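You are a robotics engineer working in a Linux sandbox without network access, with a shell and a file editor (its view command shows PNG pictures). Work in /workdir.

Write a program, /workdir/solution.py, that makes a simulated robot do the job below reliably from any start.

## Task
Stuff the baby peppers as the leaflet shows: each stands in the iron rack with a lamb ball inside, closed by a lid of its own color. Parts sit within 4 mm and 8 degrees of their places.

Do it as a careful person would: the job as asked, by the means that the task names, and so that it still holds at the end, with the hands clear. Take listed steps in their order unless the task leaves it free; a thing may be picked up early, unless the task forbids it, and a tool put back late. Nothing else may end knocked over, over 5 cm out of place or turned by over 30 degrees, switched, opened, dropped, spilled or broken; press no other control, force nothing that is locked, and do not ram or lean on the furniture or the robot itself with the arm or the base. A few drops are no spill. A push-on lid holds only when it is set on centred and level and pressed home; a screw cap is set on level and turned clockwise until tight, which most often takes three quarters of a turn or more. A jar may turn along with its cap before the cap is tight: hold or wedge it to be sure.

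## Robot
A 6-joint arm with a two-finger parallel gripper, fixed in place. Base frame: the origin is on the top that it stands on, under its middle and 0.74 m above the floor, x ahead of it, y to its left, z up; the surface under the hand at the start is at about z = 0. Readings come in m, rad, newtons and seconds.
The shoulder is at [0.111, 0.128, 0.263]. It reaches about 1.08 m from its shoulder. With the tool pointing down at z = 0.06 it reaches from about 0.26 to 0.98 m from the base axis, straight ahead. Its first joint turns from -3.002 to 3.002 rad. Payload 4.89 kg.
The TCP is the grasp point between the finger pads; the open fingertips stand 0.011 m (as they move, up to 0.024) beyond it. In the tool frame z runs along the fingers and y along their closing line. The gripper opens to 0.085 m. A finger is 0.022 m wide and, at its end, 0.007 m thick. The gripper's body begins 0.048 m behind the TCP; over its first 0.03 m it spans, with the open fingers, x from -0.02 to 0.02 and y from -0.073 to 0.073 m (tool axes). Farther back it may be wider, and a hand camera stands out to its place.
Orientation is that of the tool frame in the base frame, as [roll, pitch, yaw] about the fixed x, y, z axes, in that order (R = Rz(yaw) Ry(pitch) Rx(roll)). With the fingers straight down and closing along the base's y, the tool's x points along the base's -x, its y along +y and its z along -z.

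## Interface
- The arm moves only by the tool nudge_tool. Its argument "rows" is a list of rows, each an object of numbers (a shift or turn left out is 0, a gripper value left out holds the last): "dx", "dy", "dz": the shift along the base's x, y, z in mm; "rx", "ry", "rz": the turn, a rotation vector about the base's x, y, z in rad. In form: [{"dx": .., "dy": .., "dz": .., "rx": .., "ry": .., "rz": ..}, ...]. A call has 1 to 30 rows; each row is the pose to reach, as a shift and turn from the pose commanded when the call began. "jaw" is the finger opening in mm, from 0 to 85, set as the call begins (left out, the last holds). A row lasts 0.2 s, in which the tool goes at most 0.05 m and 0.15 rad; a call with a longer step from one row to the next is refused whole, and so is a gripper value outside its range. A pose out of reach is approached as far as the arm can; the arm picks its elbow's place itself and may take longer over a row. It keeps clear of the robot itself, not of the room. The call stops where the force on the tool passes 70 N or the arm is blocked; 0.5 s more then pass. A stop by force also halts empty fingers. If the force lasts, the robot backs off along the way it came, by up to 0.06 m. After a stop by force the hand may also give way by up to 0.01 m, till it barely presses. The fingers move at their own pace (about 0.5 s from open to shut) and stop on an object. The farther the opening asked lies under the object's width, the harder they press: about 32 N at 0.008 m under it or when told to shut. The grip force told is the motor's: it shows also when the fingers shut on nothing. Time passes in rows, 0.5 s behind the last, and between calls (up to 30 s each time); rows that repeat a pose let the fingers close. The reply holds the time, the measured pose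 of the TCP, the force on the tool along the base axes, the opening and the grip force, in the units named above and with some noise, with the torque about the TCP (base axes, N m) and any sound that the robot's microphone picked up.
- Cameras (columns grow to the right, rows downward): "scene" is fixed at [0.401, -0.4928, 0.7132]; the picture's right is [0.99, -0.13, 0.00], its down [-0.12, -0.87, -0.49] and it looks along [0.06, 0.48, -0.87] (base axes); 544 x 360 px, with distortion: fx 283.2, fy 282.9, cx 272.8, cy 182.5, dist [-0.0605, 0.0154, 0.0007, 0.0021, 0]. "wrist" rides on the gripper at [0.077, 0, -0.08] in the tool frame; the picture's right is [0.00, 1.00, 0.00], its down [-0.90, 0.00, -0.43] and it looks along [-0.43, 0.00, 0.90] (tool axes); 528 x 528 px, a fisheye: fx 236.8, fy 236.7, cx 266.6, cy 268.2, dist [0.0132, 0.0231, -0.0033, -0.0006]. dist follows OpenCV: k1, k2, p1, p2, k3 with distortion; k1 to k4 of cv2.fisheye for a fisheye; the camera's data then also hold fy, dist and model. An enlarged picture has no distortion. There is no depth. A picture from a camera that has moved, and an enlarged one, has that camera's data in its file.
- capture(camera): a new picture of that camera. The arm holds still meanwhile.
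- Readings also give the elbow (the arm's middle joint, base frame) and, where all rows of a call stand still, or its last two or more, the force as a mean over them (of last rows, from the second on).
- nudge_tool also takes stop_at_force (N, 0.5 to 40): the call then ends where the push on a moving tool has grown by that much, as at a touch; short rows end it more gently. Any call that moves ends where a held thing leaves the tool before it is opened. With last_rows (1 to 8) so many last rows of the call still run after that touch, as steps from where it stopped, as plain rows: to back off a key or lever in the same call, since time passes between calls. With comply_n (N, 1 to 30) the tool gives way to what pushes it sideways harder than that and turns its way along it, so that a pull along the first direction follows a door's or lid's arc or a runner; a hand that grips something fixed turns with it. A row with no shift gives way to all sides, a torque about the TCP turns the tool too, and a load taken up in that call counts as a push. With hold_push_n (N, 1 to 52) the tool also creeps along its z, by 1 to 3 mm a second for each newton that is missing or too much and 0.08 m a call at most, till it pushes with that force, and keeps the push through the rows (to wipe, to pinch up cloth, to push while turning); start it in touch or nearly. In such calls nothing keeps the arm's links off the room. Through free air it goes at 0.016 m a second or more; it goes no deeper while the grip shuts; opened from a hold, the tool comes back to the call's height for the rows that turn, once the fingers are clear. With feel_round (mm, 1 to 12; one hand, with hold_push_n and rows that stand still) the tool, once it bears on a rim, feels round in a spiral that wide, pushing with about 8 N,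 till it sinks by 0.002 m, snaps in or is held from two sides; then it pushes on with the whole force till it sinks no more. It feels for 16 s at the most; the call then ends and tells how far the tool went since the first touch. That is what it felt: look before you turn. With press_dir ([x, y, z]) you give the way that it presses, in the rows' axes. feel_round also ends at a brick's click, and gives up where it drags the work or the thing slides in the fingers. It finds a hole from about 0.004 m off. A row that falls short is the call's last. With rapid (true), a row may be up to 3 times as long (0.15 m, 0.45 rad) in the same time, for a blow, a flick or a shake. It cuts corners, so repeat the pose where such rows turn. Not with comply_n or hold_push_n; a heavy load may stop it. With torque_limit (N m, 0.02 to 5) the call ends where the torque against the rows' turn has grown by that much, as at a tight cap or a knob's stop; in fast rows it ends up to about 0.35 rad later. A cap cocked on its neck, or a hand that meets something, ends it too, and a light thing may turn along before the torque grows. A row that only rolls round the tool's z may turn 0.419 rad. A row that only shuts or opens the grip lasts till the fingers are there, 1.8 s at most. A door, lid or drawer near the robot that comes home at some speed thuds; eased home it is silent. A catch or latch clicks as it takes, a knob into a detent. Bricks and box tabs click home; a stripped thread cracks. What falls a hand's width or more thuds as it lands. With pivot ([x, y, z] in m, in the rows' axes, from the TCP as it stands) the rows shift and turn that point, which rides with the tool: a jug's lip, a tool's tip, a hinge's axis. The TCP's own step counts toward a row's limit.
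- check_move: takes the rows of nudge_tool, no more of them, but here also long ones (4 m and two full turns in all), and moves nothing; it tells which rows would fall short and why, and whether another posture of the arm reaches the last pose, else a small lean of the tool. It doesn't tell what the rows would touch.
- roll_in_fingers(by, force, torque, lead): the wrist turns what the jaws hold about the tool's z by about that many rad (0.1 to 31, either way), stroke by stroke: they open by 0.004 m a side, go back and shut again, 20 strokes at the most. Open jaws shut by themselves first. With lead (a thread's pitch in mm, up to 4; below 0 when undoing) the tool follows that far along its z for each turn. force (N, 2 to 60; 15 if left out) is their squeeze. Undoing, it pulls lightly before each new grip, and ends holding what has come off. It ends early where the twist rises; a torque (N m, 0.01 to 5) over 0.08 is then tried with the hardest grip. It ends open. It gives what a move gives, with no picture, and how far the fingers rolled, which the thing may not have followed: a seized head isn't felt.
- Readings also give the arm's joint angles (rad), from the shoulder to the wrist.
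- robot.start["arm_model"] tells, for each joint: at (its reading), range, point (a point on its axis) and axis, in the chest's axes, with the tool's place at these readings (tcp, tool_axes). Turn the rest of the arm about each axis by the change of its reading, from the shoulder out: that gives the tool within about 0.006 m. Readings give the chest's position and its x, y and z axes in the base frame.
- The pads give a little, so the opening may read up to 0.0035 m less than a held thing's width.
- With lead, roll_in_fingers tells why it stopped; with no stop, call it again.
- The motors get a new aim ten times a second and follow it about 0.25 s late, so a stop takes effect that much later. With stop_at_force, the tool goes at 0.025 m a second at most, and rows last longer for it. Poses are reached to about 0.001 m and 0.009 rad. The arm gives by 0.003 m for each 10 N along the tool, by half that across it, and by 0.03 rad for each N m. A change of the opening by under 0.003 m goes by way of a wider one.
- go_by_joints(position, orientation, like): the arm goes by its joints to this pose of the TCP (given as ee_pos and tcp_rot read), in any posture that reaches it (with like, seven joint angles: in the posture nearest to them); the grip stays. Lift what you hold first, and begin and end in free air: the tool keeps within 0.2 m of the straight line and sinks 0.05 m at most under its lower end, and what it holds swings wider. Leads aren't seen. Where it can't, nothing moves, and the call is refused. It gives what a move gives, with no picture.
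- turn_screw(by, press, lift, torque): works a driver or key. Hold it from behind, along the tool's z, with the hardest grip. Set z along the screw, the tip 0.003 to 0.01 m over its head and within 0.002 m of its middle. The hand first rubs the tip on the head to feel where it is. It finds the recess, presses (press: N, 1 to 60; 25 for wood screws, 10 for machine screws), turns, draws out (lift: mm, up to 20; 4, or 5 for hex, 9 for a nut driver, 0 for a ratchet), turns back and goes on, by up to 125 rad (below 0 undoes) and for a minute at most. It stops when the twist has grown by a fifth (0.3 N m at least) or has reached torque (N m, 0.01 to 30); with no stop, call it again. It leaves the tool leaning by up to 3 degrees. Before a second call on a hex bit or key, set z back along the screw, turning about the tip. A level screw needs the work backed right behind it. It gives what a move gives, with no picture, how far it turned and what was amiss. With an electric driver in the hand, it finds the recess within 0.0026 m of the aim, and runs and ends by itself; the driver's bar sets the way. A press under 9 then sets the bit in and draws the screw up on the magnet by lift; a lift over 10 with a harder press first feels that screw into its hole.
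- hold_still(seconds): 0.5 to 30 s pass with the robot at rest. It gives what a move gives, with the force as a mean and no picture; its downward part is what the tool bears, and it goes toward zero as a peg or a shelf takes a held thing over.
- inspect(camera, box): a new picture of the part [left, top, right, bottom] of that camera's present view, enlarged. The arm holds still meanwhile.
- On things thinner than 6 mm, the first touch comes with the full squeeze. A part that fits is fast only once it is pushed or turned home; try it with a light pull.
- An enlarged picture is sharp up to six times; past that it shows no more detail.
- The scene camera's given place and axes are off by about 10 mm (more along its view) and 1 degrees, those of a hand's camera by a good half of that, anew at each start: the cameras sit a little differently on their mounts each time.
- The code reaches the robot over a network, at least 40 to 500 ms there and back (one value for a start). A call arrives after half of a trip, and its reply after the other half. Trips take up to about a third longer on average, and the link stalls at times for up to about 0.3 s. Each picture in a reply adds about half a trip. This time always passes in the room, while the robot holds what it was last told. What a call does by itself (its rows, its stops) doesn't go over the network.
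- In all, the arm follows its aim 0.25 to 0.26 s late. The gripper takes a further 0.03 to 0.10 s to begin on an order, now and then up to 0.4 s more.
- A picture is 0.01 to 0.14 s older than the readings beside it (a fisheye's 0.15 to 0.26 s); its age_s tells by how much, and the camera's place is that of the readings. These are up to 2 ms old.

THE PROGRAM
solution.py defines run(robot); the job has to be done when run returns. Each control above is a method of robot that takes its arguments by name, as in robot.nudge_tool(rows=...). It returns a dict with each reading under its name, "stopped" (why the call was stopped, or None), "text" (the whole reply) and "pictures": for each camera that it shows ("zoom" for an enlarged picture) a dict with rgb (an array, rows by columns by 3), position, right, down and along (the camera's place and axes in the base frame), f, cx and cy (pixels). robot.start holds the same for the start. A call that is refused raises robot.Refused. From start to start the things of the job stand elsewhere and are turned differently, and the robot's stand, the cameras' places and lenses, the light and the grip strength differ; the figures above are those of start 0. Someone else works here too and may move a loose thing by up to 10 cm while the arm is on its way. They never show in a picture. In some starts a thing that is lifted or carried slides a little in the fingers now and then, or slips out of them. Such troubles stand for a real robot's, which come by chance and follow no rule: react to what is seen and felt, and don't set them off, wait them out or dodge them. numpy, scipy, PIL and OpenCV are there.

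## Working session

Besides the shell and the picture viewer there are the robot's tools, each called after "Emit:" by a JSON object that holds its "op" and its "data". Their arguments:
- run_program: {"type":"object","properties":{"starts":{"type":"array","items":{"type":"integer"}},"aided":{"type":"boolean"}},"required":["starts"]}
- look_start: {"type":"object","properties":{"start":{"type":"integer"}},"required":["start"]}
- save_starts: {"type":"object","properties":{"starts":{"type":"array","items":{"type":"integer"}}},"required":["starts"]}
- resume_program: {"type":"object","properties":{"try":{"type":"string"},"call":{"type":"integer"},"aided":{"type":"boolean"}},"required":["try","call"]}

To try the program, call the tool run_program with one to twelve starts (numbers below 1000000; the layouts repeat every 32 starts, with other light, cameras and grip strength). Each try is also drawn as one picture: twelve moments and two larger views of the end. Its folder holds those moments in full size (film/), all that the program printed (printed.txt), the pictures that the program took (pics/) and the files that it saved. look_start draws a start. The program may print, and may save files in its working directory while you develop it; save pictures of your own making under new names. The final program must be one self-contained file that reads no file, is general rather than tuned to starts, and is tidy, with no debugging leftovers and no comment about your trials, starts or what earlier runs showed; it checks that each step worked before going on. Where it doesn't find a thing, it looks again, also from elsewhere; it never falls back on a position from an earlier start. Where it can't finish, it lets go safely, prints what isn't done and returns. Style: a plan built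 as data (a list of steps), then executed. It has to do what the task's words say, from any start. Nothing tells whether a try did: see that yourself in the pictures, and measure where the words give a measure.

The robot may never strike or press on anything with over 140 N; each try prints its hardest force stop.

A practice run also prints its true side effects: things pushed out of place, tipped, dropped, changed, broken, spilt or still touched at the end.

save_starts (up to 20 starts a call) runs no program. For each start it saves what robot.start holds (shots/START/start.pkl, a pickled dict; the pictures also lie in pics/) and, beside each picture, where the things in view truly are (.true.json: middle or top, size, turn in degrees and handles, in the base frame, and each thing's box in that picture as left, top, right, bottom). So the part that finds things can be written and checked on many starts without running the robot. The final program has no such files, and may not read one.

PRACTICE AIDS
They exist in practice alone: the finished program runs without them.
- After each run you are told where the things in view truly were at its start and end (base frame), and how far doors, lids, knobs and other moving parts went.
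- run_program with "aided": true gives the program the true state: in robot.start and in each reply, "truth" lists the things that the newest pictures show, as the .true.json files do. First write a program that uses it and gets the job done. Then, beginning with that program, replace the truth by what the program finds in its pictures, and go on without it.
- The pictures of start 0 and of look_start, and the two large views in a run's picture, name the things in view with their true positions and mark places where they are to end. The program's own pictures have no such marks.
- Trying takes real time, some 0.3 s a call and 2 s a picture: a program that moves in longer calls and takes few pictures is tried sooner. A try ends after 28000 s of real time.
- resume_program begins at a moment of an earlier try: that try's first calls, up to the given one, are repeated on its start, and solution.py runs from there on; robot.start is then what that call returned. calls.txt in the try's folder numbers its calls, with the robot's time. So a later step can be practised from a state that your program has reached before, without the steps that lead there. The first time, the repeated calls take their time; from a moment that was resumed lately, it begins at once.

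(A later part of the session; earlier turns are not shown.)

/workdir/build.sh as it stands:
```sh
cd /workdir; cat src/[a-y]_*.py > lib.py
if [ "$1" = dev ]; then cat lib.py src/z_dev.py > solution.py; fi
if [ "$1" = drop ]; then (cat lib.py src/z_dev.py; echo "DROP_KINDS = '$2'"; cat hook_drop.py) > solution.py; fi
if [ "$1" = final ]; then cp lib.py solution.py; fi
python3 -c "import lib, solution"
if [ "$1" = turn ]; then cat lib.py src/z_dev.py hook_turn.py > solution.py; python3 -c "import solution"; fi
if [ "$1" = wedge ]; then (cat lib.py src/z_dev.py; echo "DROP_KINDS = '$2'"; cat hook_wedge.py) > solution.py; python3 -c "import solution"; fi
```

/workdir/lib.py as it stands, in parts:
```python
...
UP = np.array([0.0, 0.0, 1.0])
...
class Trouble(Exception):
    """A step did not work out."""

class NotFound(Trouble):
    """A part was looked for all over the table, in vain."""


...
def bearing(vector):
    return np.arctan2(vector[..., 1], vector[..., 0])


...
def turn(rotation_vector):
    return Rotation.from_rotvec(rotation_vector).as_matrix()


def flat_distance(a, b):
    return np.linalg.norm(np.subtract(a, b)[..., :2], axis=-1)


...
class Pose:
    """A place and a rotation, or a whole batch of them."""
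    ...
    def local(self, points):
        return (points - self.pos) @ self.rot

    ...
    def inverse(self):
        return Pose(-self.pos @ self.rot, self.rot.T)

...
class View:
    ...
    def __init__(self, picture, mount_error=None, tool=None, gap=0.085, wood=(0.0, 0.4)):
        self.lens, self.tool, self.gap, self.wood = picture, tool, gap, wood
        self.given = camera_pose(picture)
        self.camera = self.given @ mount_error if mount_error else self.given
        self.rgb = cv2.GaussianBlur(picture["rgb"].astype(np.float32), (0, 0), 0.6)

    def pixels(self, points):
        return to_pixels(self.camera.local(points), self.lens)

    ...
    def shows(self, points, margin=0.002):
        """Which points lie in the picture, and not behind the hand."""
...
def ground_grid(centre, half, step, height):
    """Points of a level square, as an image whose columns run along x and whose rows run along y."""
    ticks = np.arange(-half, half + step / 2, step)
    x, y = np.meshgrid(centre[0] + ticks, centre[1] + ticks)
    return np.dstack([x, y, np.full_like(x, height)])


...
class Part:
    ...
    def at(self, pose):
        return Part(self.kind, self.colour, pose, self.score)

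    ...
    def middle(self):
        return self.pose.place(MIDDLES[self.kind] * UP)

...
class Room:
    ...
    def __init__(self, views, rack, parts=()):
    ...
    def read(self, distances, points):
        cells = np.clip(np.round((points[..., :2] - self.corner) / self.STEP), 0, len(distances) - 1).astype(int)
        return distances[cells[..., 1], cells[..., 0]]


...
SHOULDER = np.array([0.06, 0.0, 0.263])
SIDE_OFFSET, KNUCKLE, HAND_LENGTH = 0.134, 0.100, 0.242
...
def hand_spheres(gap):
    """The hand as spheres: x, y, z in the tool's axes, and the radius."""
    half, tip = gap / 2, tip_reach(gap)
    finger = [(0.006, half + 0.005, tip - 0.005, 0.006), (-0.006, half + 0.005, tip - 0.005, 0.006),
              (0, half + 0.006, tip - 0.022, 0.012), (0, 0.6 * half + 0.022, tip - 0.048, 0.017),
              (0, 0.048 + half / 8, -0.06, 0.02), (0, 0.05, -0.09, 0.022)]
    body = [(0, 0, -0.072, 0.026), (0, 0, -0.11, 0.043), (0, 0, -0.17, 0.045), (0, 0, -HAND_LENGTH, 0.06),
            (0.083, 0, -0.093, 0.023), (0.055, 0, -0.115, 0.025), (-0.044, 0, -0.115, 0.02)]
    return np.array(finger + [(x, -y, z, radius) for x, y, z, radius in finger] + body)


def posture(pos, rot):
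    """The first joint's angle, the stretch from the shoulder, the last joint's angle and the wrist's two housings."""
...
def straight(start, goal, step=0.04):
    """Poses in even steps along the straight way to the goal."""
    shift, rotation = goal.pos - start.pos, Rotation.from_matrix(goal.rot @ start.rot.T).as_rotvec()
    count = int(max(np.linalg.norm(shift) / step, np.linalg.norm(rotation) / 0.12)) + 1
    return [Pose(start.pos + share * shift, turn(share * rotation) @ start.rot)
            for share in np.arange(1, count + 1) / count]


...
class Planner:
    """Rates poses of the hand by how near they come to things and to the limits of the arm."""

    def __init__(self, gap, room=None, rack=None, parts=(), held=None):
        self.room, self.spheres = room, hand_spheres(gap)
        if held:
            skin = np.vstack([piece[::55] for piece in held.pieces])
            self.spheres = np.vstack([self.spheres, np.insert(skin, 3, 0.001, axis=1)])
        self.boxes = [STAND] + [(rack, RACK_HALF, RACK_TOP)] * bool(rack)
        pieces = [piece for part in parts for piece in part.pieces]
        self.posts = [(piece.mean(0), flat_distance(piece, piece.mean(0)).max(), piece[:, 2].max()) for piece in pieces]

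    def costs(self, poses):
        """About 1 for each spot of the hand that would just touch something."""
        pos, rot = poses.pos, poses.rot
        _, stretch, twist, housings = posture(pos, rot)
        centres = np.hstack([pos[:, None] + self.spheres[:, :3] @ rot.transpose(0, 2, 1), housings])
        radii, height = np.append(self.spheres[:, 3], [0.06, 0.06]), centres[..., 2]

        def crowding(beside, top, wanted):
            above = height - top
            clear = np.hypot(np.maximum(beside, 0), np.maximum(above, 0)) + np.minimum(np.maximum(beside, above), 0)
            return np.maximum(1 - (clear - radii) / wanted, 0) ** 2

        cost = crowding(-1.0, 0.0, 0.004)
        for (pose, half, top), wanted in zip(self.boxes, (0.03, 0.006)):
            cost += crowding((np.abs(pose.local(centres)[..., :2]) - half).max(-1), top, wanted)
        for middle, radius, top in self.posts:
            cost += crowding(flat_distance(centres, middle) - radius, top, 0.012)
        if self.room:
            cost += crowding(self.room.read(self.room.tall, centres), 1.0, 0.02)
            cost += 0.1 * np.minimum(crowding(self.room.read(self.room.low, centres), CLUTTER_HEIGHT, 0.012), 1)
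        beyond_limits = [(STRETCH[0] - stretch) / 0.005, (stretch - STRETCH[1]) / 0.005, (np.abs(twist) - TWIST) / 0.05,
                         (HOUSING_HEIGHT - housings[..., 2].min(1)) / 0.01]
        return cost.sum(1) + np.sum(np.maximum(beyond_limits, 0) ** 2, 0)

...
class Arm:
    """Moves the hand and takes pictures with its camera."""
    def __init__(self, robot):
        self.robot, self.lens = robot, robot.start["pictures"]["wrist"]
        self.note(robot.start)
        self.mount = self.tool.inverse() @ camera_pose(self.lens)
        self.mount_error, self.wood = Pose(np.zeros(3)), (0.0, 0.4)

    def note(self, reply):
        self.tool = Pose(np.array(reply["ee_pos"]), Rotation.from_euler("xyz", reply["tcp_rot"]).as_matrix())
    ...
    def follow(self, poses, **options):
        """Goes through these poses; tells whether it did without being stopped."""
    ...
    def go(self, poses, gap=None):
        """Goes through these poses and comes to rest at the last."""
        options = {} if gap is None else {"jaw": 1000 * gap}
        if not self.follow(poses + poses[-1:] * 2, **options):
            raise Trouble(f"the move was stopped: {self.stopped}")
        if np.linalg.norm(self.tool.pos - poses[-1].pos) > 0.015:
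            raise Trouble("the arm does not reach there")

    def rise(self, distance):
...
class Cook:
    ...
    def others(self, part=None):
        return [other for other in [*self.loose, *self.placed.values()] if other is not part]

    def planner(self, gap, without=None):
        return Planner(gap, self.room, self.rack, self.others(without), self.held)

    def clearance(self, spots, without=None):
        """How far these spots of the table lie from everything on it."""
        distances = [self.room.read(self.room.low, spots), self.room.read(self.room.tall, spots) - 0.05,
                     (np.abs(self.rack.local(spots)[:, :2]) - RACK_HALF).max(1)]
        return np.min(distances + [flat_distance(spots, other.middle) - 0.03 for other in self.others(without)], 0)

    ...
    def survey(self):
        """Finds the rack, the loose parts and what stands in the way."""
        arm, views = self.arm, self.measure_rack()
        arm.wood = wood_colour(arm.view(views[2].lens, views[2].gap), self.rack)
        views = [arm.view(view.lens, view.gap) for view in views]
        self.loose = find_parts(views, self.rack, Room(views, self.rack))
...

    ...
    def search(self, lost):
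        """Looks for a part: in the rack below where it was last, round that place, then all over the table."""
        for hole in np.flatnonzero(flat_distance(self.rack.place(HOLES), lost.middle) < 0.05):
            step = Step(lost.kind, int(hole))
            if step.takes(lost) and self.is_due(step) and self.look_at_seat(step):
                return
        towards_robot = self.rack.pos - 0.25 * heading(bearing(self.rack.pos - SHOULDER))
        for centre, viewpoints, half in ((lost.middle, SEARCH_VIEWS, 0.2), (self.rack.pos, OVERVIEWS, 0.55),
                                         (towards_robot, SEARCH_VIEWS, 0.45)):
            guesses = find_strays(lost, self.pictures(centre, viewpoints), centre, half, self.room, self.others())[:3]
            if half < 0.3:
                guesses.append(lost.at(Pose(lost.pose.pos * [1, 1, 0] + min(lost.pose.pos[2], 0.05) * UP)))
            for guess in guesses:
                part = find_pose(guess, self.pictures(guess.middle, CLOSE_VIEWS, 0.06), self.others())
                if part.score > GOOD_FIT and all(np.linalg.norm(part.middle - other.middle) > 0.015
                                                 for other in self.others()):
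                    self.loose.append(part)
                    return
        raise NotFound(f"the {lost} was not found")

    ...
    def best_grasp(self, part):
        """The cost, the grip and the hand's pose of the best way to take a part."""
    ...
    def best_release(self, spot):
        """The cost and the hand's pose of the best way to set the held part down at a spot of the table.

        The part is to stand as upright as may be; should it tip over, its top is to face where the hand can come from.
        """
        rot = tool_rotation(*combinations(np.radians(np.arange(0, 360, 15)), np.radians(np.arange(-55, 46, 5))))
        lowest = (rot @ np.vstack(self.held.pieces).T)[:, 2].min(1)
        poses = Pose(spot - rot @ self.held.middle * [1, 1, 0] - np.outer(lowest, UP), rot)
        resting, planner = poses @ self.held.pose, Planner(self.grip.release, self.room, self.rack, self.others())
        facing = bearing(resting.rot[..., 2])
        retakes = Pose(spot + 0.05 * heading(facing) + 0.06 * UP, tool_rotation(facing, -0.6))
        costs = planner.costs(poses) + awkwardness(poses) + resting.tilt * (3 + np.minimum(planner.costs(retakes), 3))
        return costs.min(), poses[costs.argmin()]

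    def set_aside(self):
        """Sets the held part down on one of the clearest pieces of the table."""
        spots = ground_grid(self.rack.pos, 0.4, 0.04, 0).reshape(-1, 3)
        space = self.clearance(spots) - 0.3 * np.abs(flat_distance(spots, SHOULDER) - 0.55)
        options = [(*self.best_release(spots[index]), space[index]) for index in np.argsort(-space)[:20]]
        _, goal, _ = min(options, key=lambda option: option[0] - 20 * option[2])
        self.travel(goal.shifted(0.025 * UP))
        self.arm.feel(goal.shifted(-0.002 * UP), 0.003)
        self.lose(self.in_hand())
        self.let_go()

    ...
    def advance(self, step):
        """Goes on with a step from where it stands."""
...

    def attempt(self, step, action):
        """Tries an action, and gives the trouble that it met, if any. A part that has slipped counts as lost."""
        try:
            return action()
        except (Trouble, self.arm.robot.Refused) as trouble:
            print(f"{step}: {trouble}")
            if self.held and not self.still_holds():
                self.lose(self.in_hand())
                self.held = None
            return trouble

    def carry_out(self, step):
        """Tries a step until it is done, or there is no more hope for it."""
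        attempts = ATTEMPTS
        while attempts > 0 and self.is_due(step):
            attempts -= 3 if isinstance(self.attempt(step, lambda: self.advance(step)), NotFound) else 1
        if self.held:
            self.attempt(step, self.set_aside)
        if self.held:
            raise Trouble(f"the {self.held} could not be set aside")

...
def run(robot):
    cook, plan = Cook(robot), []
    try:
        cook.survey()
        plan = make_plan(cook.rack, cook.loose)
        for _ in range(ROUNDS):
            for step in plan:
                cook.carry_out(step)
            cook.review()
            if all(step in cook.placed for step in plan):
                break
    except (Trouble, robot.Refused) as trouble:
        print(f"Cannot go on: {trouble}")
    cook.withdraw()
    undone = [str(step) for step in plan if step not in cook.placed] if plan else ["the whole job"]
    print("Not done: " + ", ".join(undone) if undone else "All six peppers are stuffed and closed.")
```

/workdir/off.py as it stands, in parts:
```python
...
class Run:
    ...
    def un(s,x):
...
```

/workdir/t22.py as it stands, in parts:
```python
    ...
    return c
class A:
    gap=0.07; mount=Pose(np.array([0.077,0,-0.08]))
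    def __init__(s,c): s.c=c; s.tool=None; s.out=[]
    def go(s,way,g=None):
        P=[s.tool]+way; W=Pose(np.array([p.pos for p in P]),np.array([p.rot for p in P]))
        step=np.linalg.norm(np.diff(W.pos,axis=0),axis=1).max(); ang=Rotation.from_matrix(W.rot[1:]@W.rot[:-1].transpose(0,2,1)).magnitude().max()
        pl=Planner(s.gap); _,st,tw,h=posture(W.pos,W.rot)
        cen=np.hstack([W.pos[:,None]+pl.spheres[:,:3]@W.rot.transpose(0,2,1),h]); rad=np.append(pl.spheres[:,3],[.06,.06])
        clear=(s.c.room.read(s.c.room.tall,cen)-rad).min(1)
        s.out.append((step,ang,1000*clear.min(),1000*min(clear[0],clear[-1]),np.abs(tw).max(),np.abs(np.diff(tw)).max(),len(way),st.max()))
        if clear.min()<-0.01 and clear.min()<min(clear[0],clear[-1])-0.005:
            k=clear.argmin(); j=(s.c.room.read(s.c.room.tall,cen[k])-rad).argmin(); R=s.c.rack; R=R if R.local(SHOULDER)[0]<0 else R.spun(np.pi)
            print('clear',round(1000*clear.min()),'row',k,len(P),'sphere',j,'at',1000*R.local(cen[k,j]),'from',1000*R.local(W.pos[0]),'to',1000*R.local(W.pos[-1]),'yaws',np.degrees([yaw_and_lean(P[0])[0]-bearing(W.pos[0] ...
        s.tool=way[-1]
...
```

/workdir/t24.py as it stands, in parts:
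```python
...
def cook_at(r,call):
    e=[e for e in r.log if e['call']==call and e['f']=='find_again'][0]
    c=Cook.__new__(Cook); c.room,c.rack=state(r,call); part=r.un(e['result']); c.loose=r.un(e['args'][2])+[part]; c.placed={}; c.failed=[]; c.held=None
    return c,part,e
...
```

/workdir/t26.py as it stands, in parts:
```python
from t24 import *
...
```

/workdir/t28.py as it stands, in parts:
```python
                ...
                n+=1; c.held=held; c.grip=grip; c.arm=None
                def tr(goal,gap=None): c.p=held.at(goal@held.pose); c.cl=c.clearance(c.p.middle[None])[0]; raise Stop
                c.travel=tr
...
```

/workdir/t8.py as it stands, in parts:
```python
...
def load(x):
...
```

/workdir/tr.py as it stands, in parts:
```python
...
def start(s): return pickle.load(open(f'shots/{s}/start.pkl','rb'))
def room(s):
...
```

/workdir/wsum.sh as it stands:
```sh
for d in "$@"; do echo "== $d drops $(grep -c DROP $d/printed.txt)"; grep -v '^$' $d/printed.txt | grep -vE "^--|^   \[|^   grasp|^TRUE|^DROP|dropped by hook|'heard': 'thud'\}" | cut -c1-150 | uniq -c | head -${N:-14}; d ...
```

```bash
cd /workdir; for s in 3 29; do echo == $s; grep -v '^$' runs/023_start$s/printed.txt | tail -22 | cut -c1-230; tail -12 runs/023_start$s/calls.txt | tr '\n' ';'; done; N=8 sh wsum.sh runs/023_start8 runs/023_start17 runs/023_start25
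```

```text
== 3
   ?? call 167 {'the wrist leant on something, up to 60 N': ''}
yellow pepper at hole 5: the move was stopped: stopped in row 4: the arm was blocked (hand on something outside); the commanded pose is now the measured one
   !! call 168 t 423.4 stopped in row 4: the arm was blocked (hand on something out [0.5212, 0.1757, 0.1278] 0.0492
   ?? call 168 {'the wrist leant on something, up to 68 N': ''}
yellow pepper at hole 5: the move was stopped: stopped in row 4: the arm was blocked (hand on something outside); the commanded pose is now the measured one
   !! call 169 t 425.8 stopped in row 4: the arm was blocked (hand on something out [0.5209, 0.175, 0.1286] 0.0492
   ?? call 169 {'the wrist leant on something, up to 71 N': ''}
yellow pepper at hole 5: the move was stopped: stopped in row 4: the arm was blocked (hand on something outside); the commanded pose is now the measured one
   !! call 170 t 428.4 stopped in row 4: the arm was blocked (hand on something out [0.5208, 0.1753, 0.1282] 0.0492
   ?? call 170 {'the wrist leant on something, up to 66 N': ''}
yellow pepper at hole 5: the move was stopped: stopped in row 4: the arm was blocked (hand on something outside); the commanded pose is now the measured one
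   !! call 171 t 431.0 stopped in row 4: the arm was blocked (hand on something out [0.5216, 0.1753, 0.1283] 0.0492
   ?? call 171 {'the wrist leant on something, up to 74 N': ''}
yellow pepper at hole 5: the move was stopped: stopped in row 4: the arm was blocked (hand on something outside); the commanded pose is now the measured one
   !! call 172 t 433.5 stopped in row 4: the arm was blocked (hand on something out [0.5224, 0.1756, 0.1277] 0.0492
   ?? call 172 {'the wrist leant on something, up to 68 N': ''}
yellow pepper at hole 5: the move was stopped: stopped in row 4: the arm was blocked (hand on something outside); the commanded pose is now the measured one
Cannot go on: the yellow pepper could not be set aside
   ?? call 173 {'the wrist leant on something, up to 64 N': ''}
   ?? call 174 {'the wrist leant on something, up to 15 N': ''}
Not done: yellow pepper at hole 5, red pepper at hole 3, green pepper at hole 6, lamb ball at hole 1, lamb ball at hole 3, lamb ball at hole 2, lamb ball at hole 4, lamb ball at hole 6, lamb ball at hole 5, green lid at hole 6, re
calls 175 t 437.8 real 337 cpu 27 fmax 1.8
164 413.4 s nudge_tool;165 415.9 s nudge_tool;166 418.4 s nudge_tool;167 420.9 s nudge_tool;168 423.4 s nudge_tool;169 425.8 s nudge_tool;170 428.4 s nudge_tool;171 431.0 s nudge_tool;172 433.5 s nudge_tool;173 435.1 s nudge_tool;174 436.4 s nudge_tool;175 437.8 s nudge_tool;== 29
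yellow pepper at hole 2: the move was stopped: stopped in row 4: the arm was blocked (hand on something outside); the commanded pose is now the measured one
   !! call 160 t 356.2 stopped in row 4: the arm was blocked (hand on something out [0.2977, 0.5394, 0.1207] 0.0507
   ?? call 160 {'the wrist leant on something, up to 62 N': ''}
yellow pepper at hole 2: the move was stopped: stopped in row 4: the arm was blocked (hand on something outside); the commanded pose is now the measured one
   !! call 161 t 358.4 stopped in row 4: the arm was blocked (hand on something out [0.2979, 0.5394, 0.1208] 0.0507
   ?? call 161 {'the wrist leant on something, up to 61 N': ''}
yellow pepper at hole 2: the move was stopped: stopped in row 4: the arm was blocked (hand on something outside); the commanded pose is now the measured one
   !! call 162 t 360.6 stopped in row 4: the arm was blocked (hand on something out [0.2977, 0.5389, 0.1212] 0.0507
   ?? call 162 {'the wrist leant on something, up to 67 N': ''}
yellow pepper at hole 2: the move was stopped: stopped in row 4: the arm was blocked (hand on something outside); the commanded pose is now the measured one
   !! call 163 t 362.7 stopped in row 4: the arm was blocked (hand on something out [0.2981, 0.5387, 0.1214] 0.0507
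   ?? call 163 {'the wrist leant on something, up to 61 N': ''}
yellow pepper at hole 2: the move was stopped: stopped in row 4: the arm was blocked (hand on something outside); the commanded pose is now the measured one
   !! call 164 t 364.8 stopped in row 4: the arm was blocked (hand on something out [0.2982, 0.5385, 0.1217] 0.0507
   ?? call 164 {'the wrist leant on something, up to 60 N': ''}
yellow pepper at hole 2: the move was stopped: stopped in row 4: the arm was blocked (hand on something outside); the commanded pose is now the measured one
Cannot go on: the yellow pepper could not be set aside
   ?? call 165 {'the wrist leant on something, up to 82 N': ''}
   ?? call 166 {'the wrist leant on something, up to 14 N': ''}
   ?? call 167 {'the wrist leant on something, up to 5 N': ''}
Not done: yellow pepper at hole 2, red pepper at hole 4, green pepper at hole 1, lamb ball at hole 6, lamb ball at hole 4, lamb ball at hole 5, lamb ball at hole 3, lamb ball at hole 1, lamb ball at hole 2, red lid at hole 4, gree
calls 167 t 368.5 real 304 cpu 27 fmax 2.2
156 347.8 s nudge_tool;157 349.9 s nudge_tool;158 352.0 s nudge_tool;159 354.1 s nudge_tool;160 356.2 s nudge_tool;161 358.4 s nudge_tool;162 360.6 s nudge_tool;163 362.7 s nudge_tool;164 364.8 s nudge_tool;165 366.1 s nudge_tool;166 367.2 s nudge_tool;167 368.5 s nudge_tool;== runs/023_start8 drops 18
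      1 yellow pepper at hole 5: it has turned in the fingers
      1 All six peppers are stuffed and closed.
      1 calls 811 t 1691.1 real 1151 cpu 94 fmax 21.2
== runs/023_start17 drops 17
      1 green pepper at hole 6: it is not where it was
      1    !! call 117 t 292.9 stopped in row 12: the held thing left the tool; the command [0.4601, 0.1812, 0.1256] 0.0383
      1 yellow pepper at hole 5: the move was stopped: stopped in row 12: the held thing left the tool; the commanded pose is now the measured one
      1 red pepper at hole 4: it does not sit right
      1 SWEEP 543 lamb ball [0.733 0.29  0.016] tilt 0 -> [0.776 0.248 0.016] tool [0.774 0.246 0.096]
      1 lamb ball at hole 2: the fingers did not get hold of it
      1 All six peppers are stuffed and closed.
      1 calls 837 t 2019.0 real 1261 cpu 84 fmax 6.7
== runs/023_start25 drops 18
      1 red pepper at hole 3: it is not where it was
      1 red lid at hole 3: it has turned in the fingers
      1 All six peppers are stuffed and closed.
      1 calls 843 t 1962.1 real 1255 cpu 95 fmax 3.4
```

```bash
cd /workdir && for s in 3 29; do echo == $s; grep -v '^$' runs/023_start$s/printed.txt | grep -m1 -B7 -A2 'blocked' | cut -c1-200; ls runs/023_start$s/film | tr '\n' ' '; done; python3 - <<'E'
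import cv2,glob,numpy as np
ims=[cv2.imread(sorted(glob.glob(f'runs/023_start{s}/film/*.png'))[k]) for s,k in ((3,11),(29,11))]
print([i.shape for i in ims])
cv2.imwrite('v/a.png',np.hstack([cv2.resize(i,(int(480*i.shape[1]/i.shape[0]),480)) for i in ims]))
E
```

```text
== 3
DROP yellow pepper at hole 5 at [ 0.465 -0.1    0.11 ]
yellow pepper at hole 5: dropped by hook
   [149] search/find_strays 1 yellow pepper 0.84 [ 0.39 -0.11  0.02]
   [155] search/find_pose yellow pepper 0.83 at [ 0.39  -0.114  0.022] moved [-0.8  0.1 -7.8] tilt 80 | err [-0.5  0.6 -0.4] yaw -2 true tilt 80
TRUE [([0.393, -0.116, 0.022], 80)]
   grasp cost 3.43 tilt 19 width 0.049
   [157] look_again/find_again yellow pepper 0.92 at [ 0.39  -0.114  0.022] moved [-0.3 -0.3  0. ] tilt 80 | err [-0.7  0.3 -0.4] yaw -0 true tilt 80
   !! call 163 t 411.0 stopped in row 27: the arm was blocked; the commanded pose i [0.5212, 0.1765, 0.126] 0.0492
   ?? call 163 {'the wrist leant on something, up to 62 N': ''}
yellow pepper at hole 5: the move was stopped: stopped in row 27: the arm was blocked; the commanded pose is now the measured one
00_0s.png 01_22s.png 02_41s.png 03_64s.png 04_87s.png 05_118s.png 06_143s.png 07_185s.png 08_238s.png 09_302s.png 10_358s.png 11_438s.png == 29
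   [146] look_at_seat/best_fit yellow pepper 0.94 at [0.605 0.201 0.035] moved [ 1.1 -0.2 -0.4] tilt 0 | err [ 0.3 -0.5 -0.4] yaw -2 true tilt 0
-- yellow pepper at hole 2
   grasp cost 4.33 tilt 25 width 0.049
   [148] look_again/find_again yellow pepper 0.68 at [0.654 0.06  0.023] moved [0.5 0.1 0. ] tilt 80 | err [ 0.6 -0.2 -0.6] yaw 5 true tilt 80
   !! call 154 t 343.6 stopped in row 25: the force on the tool passed its limit at [0.3, 0.5432, 0.1186] 0.0507
   ?? call 154 {'the wrist leant on something, up to 94 N': ''}
yellow pepper at hole 2: the move was stopped: stopped in row 25: the force on the tool passed its limit at 70 N (the readings are from after the stop); the commanded pose is now the measured one
   !! call 155 t 345.7 stopped in row 4: the arm was blocked (hand on something out [0.2993, 0.5418, 0.1193] 0.0507
   ?? call 155 {'the wrist leant on something, up to 87 N': ''}
yellow pepper at hole 2: the move was stopped: stopped in row 4: the arm was blocked (hand on something outside); the commanded pose is now the measured one
00_0s.png 01_16s.png 02_47s.png 03_69s.png 04_90s.png 05_120s.png 06_149s.png 07_185s.png 08_220s.png 09_260s.png 10_330s.png 11_369s.png [(400, 640, 3), (400, 640, 3)]
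```

View /workdir/v/a.png

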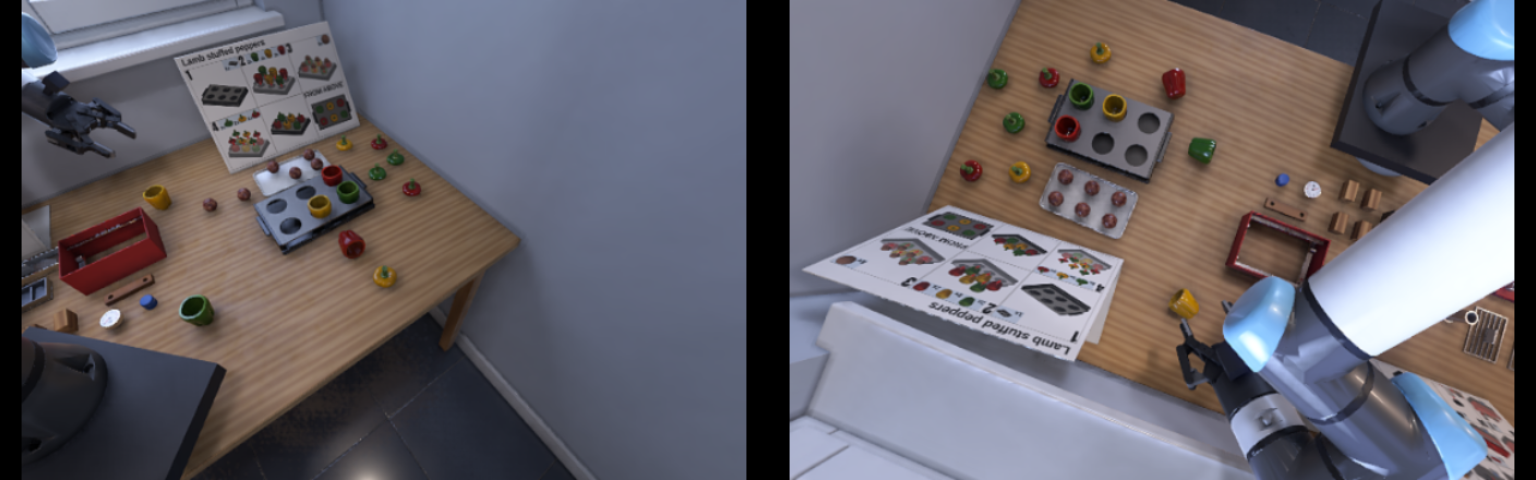

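```bash
cd /workdir && cat > t29.py <<'E'
from t24 import *
class Stop(Exception): pass
np.set_printoptions(precision=3,suppress=True)
ims=[]
for run,call,stop in (('runs/023_start3/',157,[0.5212, 0.1765, 0.126]),('runs/023_start29/',148,[0.3, 0.5432, 0.1186])):
    r=Run(run)
    c,part,e=cook_at(r,call)
    cost,grip,g=c.best_grasp(part)
    c.loose.remove(part); c.held=part.at(g.inverse()@part.pose); c.grip=grip; c.arm=None
    def tr(goal,gap=None): c.goal=goal; raise Stop
    c.travel=tr
    try: c.set_aside()
    except Stop: pass
    g=Pose(np.array(stop),c.goal.rot); w=g.pos-HAND_LENGTH*g.rot[:,2]; h=posture(g.pos,g.rot)[3]
    print('goal',c.goal.pos,'tilt',180-np.degrees(g.tilt),'wrist',w,'tall',c.room.read(c.room.tall,w),'hous',h.round(3).tolist(),c.room.read(c.room.tall,h), 'rack local wrist',c.rack.local(w))
    fp=[e for e in r.log if e['f']=='find_parts'][0]; views=r.un(fp['args'][0])
    for v in views:
        if v.shows(w*[1,1,0]+0.2*UP) and len(ims)<4:
            im=v.lens['rgb'].copy()
            for z,col in ((0,(0,255,0)),(0.1,(255,255,0)),(0.2,(255,0,0))):
                grid=ground_grid(w,0.25,0.005,z).reshape(-1,3); edge=grid[np.abs(c.room.read(c.room.tall,grid))<0.006]
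                if z==0 or 1:
                    for q in v.pixels(edge)[v.shows(edge)]: cv2.circle(im,(int(q[0]),int(q[1])),0,col,-1)
            q=v.pixels(w); cv2.circle(im,(int(q[0]),int(q[1])),4,(0,255,255),-1)
            ims.append(im)
print(len(ims)); cv2.imwrite('v/a.png',np.hstack(ims[:3])[...,::-1])
E
python3 t29.py
```

```text
goal [0.522 0.181 0.083] tilt 54.99999999999994 wrist [0.521 0.375 0.265] tall 0.10699462890625 hous [[0.445, 0.338, 0.318], [0.504, 0.217, 0.318]] [0.106 0.228] rack local wrist [ 0.453 -0.391  0.265]
goal [0.292 0.552 0.077] tilt 40.0 wrist [0.19  0.653 0.304] tall 0.08502197265625 hous [[0.153, 0.565, 0.334], [0.276, 0.513, 0.334]] [0.13  0.195] rack local wrist [-0.418  0.411  0.304]
0Traceback (most recent call last):
  File "/workdir/t29.py", line 26, in <module>
    print(len(ims)); cv2.imwrite('v/a.png',np.hstack(ims[:3])[...,::-1])
                                           ~~~~~~~~~^^^^^^^^^
    return _nx.concatenate(arrs, 1, dtype=dtype, casting=casting)
           ~~~~~~~~~~~~~~~^^^^^^^^^^^^^^^^^^^^^^^^^^^^^^^^^^^^^^^
ValueError: need at least one array to concatenate
```

View /workdir/v/a.png

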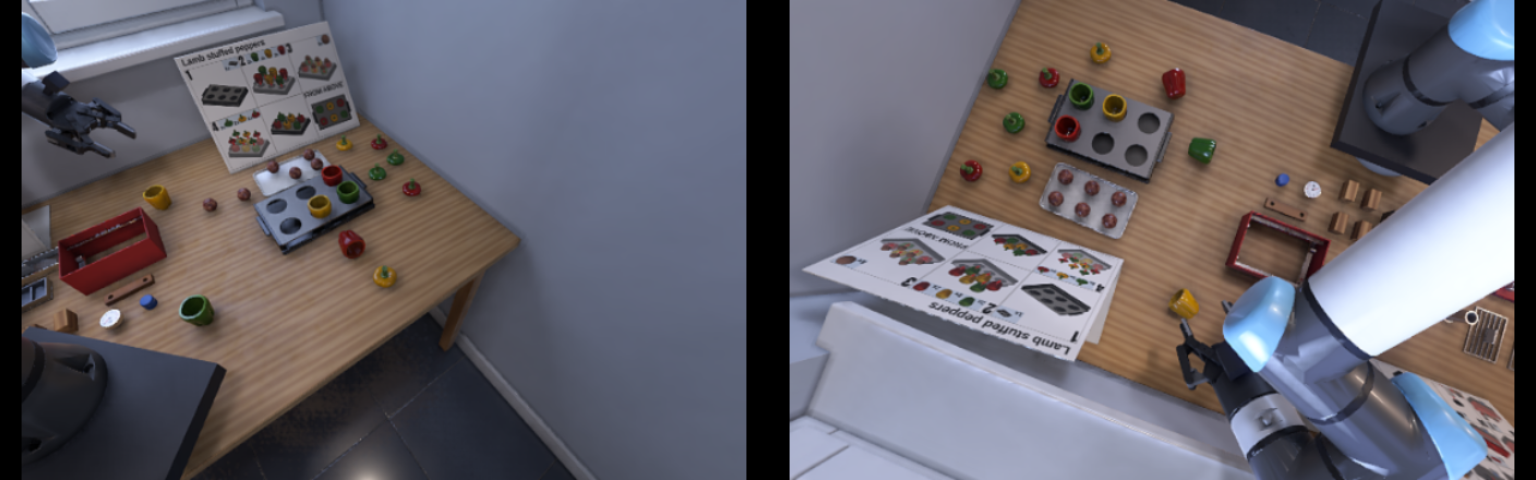

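```bash
cd /workdir && python3 - <<'E'
def edit(p,pairs):
    s=open(p).read()
    for old,new in pairs:
        assert s.count(old)==1,(p,old,s.count(old))
        s=s.replace(old,new)
    open(p,'w').write(s)
edit('src/a_head.py',[('''class NotFound(Trouble):
    """A part was looked for all over the table, in vain."""''','''class Setback(Trouble):
    """A trouble not to be met many times over: a part is nowhere to be seen, or the arm has run into something."""''')])
edit('src/f_motion.py',[
("""    body = [(0, 0, -0.072, 0.026), (0, 0, -0.11, 0.043), (0, 0, -0.17, 0.045), (0, 0, -HAND_LENGTH, 0.06),
            (0.083, 0, -0.093, 0.023), (0.055, 0, -0.115, 0.025), (-0.044, 0, -0.115, 0.02)]
    return np.array(finger + [(x, -y, z, radius) for x, y, z, radius in finger] + body)
""","""    body = [(0, 0, -0.072, 0.026), (0, 0, -0.11, 0.043), (0, 0, -0.17, 0.045),
            (0.083, 0, -0.093, 0.023), (0.055, 0, -0.115, 0.025), (-0.044, 0, -0.115, 0.02)]
    wrist = [(0, 0, -HAND_LENGTH, 0.06), (0, 0, -HAND_LENGTH - 0.08, 0.06)]
    return np.array(finger + [(x, -y, z, radius) for x, y, z, radius in finger] + body + wrist)
"""),
("""    def __init__(self, gap, room=None, rack=None, parts=(), held=None):
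        self.room, self.spheres = room, hand_spheres(gap)
""","""    def __init__(self, gap, room, rack, parts, blocked, held=None):
        self.room, self.blocked, self.spheres = room, blocked, hand_spheres(gap)
"""),
("""        if self.room:
            cost +=""","""        for pose in self.blocked:
            cost += np.exp(-np.sum((centres - pose.pos + HAND_LENGTH * pose.rot[:, 2]) ** 2, -1) / 0.07 ** 2) * 3
        if self.room:
            cost +="""),
("""        self.mount_error, self.wood = Pose(np.zeros(3)), (0.0, 0.4)
""","""        self.mount_error, self.wood = Pose(np.zeros(3)), (0.0, 0.4)
        self.blocked = []    # poses of the hand at which the arm ran into something
"""),
("""        options = {} if gap is None else {"jaw": 1000 * gap}
        if not self.follow(poses + poses[-1:] * 2, **options):
            raise Trouble(f"the move was stopped: {self.stopped}")
        if np.linalg.norm(self.tool.pos - poses[-1].pos) > 0.015:
            raise Trouble("the arm does not reach there")
""","""        start, options = self.tool, {} if gap is None else {"jaw": 1000 * gap}
        if not self.follow(poses + poses[-1:] * 2, **options):
            if "left the tool" in self.stopped:
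                raise Trouble("it has slipped out of the fingers")
            self.back_off([start] + poses)
            raise Setback("the arm has run into something")
        if np.linalg.norm(self.tool.pos - poses[-1].pos) > 0.015:
            raise Trouble("the arm does not reach there")

    def back_off(self, way):
        \"\"\"Notes where the arm was stopped on this way, and goes back a little along it.\"\"\"
        self.blocked.append(self.tool)
        off = [np.linalg.norm(pose.pos - self.tool.pos) + 0.2 * np.linalg.norm(pose.rot - self.tool.rot) for pose in way]
        self.follow(straight(self.tool, way[max(np.argmin(off) - 2, 0)], 0.02))
"""),
])
edit('src/g_job.py',[
("return Planner(gap, self.room, self.rack, self.others(without), self.held)","return Planner(gap, self.room, self.rack, self.others(without), self.arm.blocked, self.held)"),
('raise NotFound(f"the {lost} was not found")','raise Setback(f"the {lost} was not found")'),
("self.advance(step)), NotFound) else 1","self.advance(step)), Setback) else 1"),
("""        resting, planner = poses @ self.held.pose, Planner(self.grip.release, self.room, self.rack, self.others())
        facing = bearing(resting.rot[..., 2])
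""","""        planner = Planner(self.grip.release, self.room, self.rack, self.others(), self.arm.blocked)
        resting = poses @ self.held.pose
        facing = bearing(resting.rot[..., 2])
"""),
('''"""Sets the held part down on one of the clearest pieces of the table."""''','''"""Sets the held part down on a clear piece of the table, well away from the walls."""'''),
("""        space = self.clearance(spots) - 0.3 * np.abs(flat_distance(spots, SHOULDER) - 0.55)
""","""        space = np.minimum(self.clearance(spots), 0.08) + 0.2 * self.room.read(self.room.tall, spots)
        space -= 0.2 * np.abs(flat_distance(spots, SHOULDER) - 0.55)
"""),
])
E
sh build.sh wedge "pepper ball lid"; awk 'length>120' lib.py; grep -n "Planner(" t22.py hook_*.py src/z_dev.py
sed -i 's/c.failed=\[\]; c.held=None/c.failed=[]; c.held=None; c.arm=type("A",(),dict(blocked=[]))/' t24.py; sed -i 's/; c.arm=None//' t26.py t28.py t29.py
python3 - <<'E'
s=open('/workdir/t28.py').read()
s=s.replace("c.cl=c.clearance(c.p.middle[None])[0];","c.cl=c.clearance(c.p.middle[None])[0]; W.append((float(c.room.read(c.room.tall,goal.pos-HAND_LENGTH*goal.rot[:,2])),c.cl,float(c.room.read(c.room.tall,goal.pos))));").replace("rng=np","W=[];rng=np").replace("02[0-2]","02[0-3]")
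s+="print('wrist to tall, clearance, spot to tall',np.percentile(W,[0,10,50],axis=0).T*1000)\n"
open('/workdir/t28.py','w').write(s)
E
timeout 560 python3 t28.py
```

```text
        off = [np.linalg.norm(pose.pos - self.tool.pos) + 0.2 * np.linalg.norm(pose.rot - self.tool.rot) for pose in way]
t22.py:19:        pl=Planner(s.gap); _,st,tw,h=posture(W.pos,W.rot)
('pepper', 0) [58 28]
('pepper', 1) [ 0 86]
wrist to tall, clearance, spot to tall [[110.66 125.07 222.66]
 [ 57.25  75.94  91.27]
 [125.   204.96 274.41]]
```

```bash
cd /workdir && python3 - <<'E'
def edit(p,pairs):
    s=open(p).read()
    for old,new in pairs:
        assert s.count(old)==1,(p,old,s.count(old))
        s=s.replace(old,new)
    open(p,'w').write(s)
edit('src/f_motion.py',[("""        self.blocked.append(self.tool)
        off = [np.linalg.norm(pose.pos - self.tool.pos) + 0.2 * np.linalg.norm(pose.rot - self.tool.rot) for pose in way]
        self.follow(straight(self.tool, way[max(np.argmin(off) - 2, 0)], 0.02))
""","""        here = self.tool
        self.blocked.append(here)
        off = [np.linalg.norm(pose.pos - here.pos) + 0.2 * np.linalg.norm(pose.rot - here.rot) for pose in way]
        self.follow(straight(here, way[max(np.argmin(off) - 2, 0)], 0.02))
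""")])
edit('src/g_job.py',[("""        cook.survey()
        plan =""","""        if cook.attempt("survey", cook.survey):
            cook.survey()
        plan ="""),
("def attempt(self, step, action):","def attempt(self, name, action):"),('print(f"{step}: {trouble}")','print(f"{name}: {trouble}")')])
E
sh build.sh wedge "pepper ball lid"; awk 'length>120' lib.py
cat > t30.py <<'E'
# stub robot: blocked when the wrist comes near the sill; does the program back off and choose another way?
from t24 import *
np.set_printoptions(precision=3,suppress=True)
r=Run('runs/023_start29/'); c,part,e=cook_at(r,148); start=pickle.load(open(sorted(glob.glob('shots/*/start.pkl'))[0],'rb'))
cost,grip,g=c.best_grasp(part)
class Stub:
    class Refused(Exception): pass
    def __init__(s): s.start=start; s.p=g; s.gap=0.049; s.post=None
    def nudge_tool(s,rows,jaw=None,**kw):
        p0=s.p; stop=None
        for w in rows:
            q=Pose(p0.pos+np.array([w.get(k,0) for k in ('dx','dy','dz')])/1000,turn([w.get(k,0) for k in ('rx','ry','rz')])@p0.rot)
            assert np.linalg.norm(q.pos-s.p.pos)<0.05
            if s.post is not None and np.linalg.norm(q.pos-HAND_LENGTH*q.rot[:,2]-s.post)<0.075: stop='the arm was blocked'; break
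            s.p=q
        if jaw: s.gap=jaw/1000
        print('call',len(rows),s.p.pos,stop)
        return dict(ee_pos=s.p.pos,tcp_rot=Rotation.from_matrix(s.p.rot).as_euler('xyz'),finger_gap=s.gap,stopped=stop)
c.loose.remove(part); c.lost=[]
for trial in (0,1):
    post=None if trial==0 else st.rel
    st=Stub(); st.post=post; c.arm=Arm(st); c.arm.tool=g; c.arm.gap=0.049; c.held=part.at(g.inverse()@part.pose); c.grip=grip
    for k in range(3):
        if c.held: c.attempt('aside',c.set_aside)
    st.rel=st.p.pos-HAND_LENGTH*st.p.rot[:,2]-0.1*UP
E
python3 t30.py; sed -i 's/Planner(s.gap)/Planner(s.gap,None,None,[],[])/' t22.py; grep -n "Planner\|planner" t22.py; timeout 500 python3 t22.py 2>&1 | tail -1
```

```text
call 24 [0.513 0.343 0.121] None
call 20 [0.319 0.485 0.079] None
call 9 [0.319 0.485 0.052] None
call 1 [0.319 0.485 0.052] None
call 4 [0.319 0.485 0.102] None
call 24 [0.513 0.343 0.121] None
call 20 [0.319 0.485 0.079] None
call 9 [0.319 0.485 0.079] the arm was blocked
call 1 [0.319 0.485 0.079] None
call 4 [0.319 0.485 0.129] None
19:        pl=Planner(s.gap,None,None,[],[]); _,st,tw,h=posture(W.pos,W.rot)
AttributeError: 'A' object has no attribute 'blocked'
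```

```bash
cd /workdir && sed -i 's/-0.1\*UP$/-0.06*UP; print("wrist",st.rel,c.room.read(c.room.tall,st.rel))/' t30.py && python3 t30.py | tail -11; grep -n "class A" -A2 t22.py | cut -c1-120; sed -i 's/^class A:/class A:\n    blocked=[]/' t22.py; timeout 500 python3 t22.py 2>&1 | tail -1
```

```text
call 4 [0.319 0.485 0.102] None
wrist [0.44  0.364 0.213] 0.15234375
call 24 [0.513 0.343 0.121] None
call 20 [0.319 0.485 0.121] the arm was blocked
call 2 [0.347 0.472 0.121] None
aside: the arm has run into something
call 10 [0.323 0.447 0.079] None
call 9 [0.323 0.447 0.052] None
call 1 [0.323 0.447 0.052] None
call 4 [0.323 0.447 0.102] None
wrist [0.367 0.282 0.213] 0.26171875
13:class A:
14-    gap=0.07; mount=Pose(np.array([0.077,0,-0.08]))
15-    def __init__(s,c): s.c=c; s.tool=None; s.out=[]
1176 routes 77 s; long steps 0 through tall [(0, 19), (-10, 14), (-20, 7), (-40, 0)] ends in tall 2 twist>3.05 0 wrap 0 len 17.895408163265305
```

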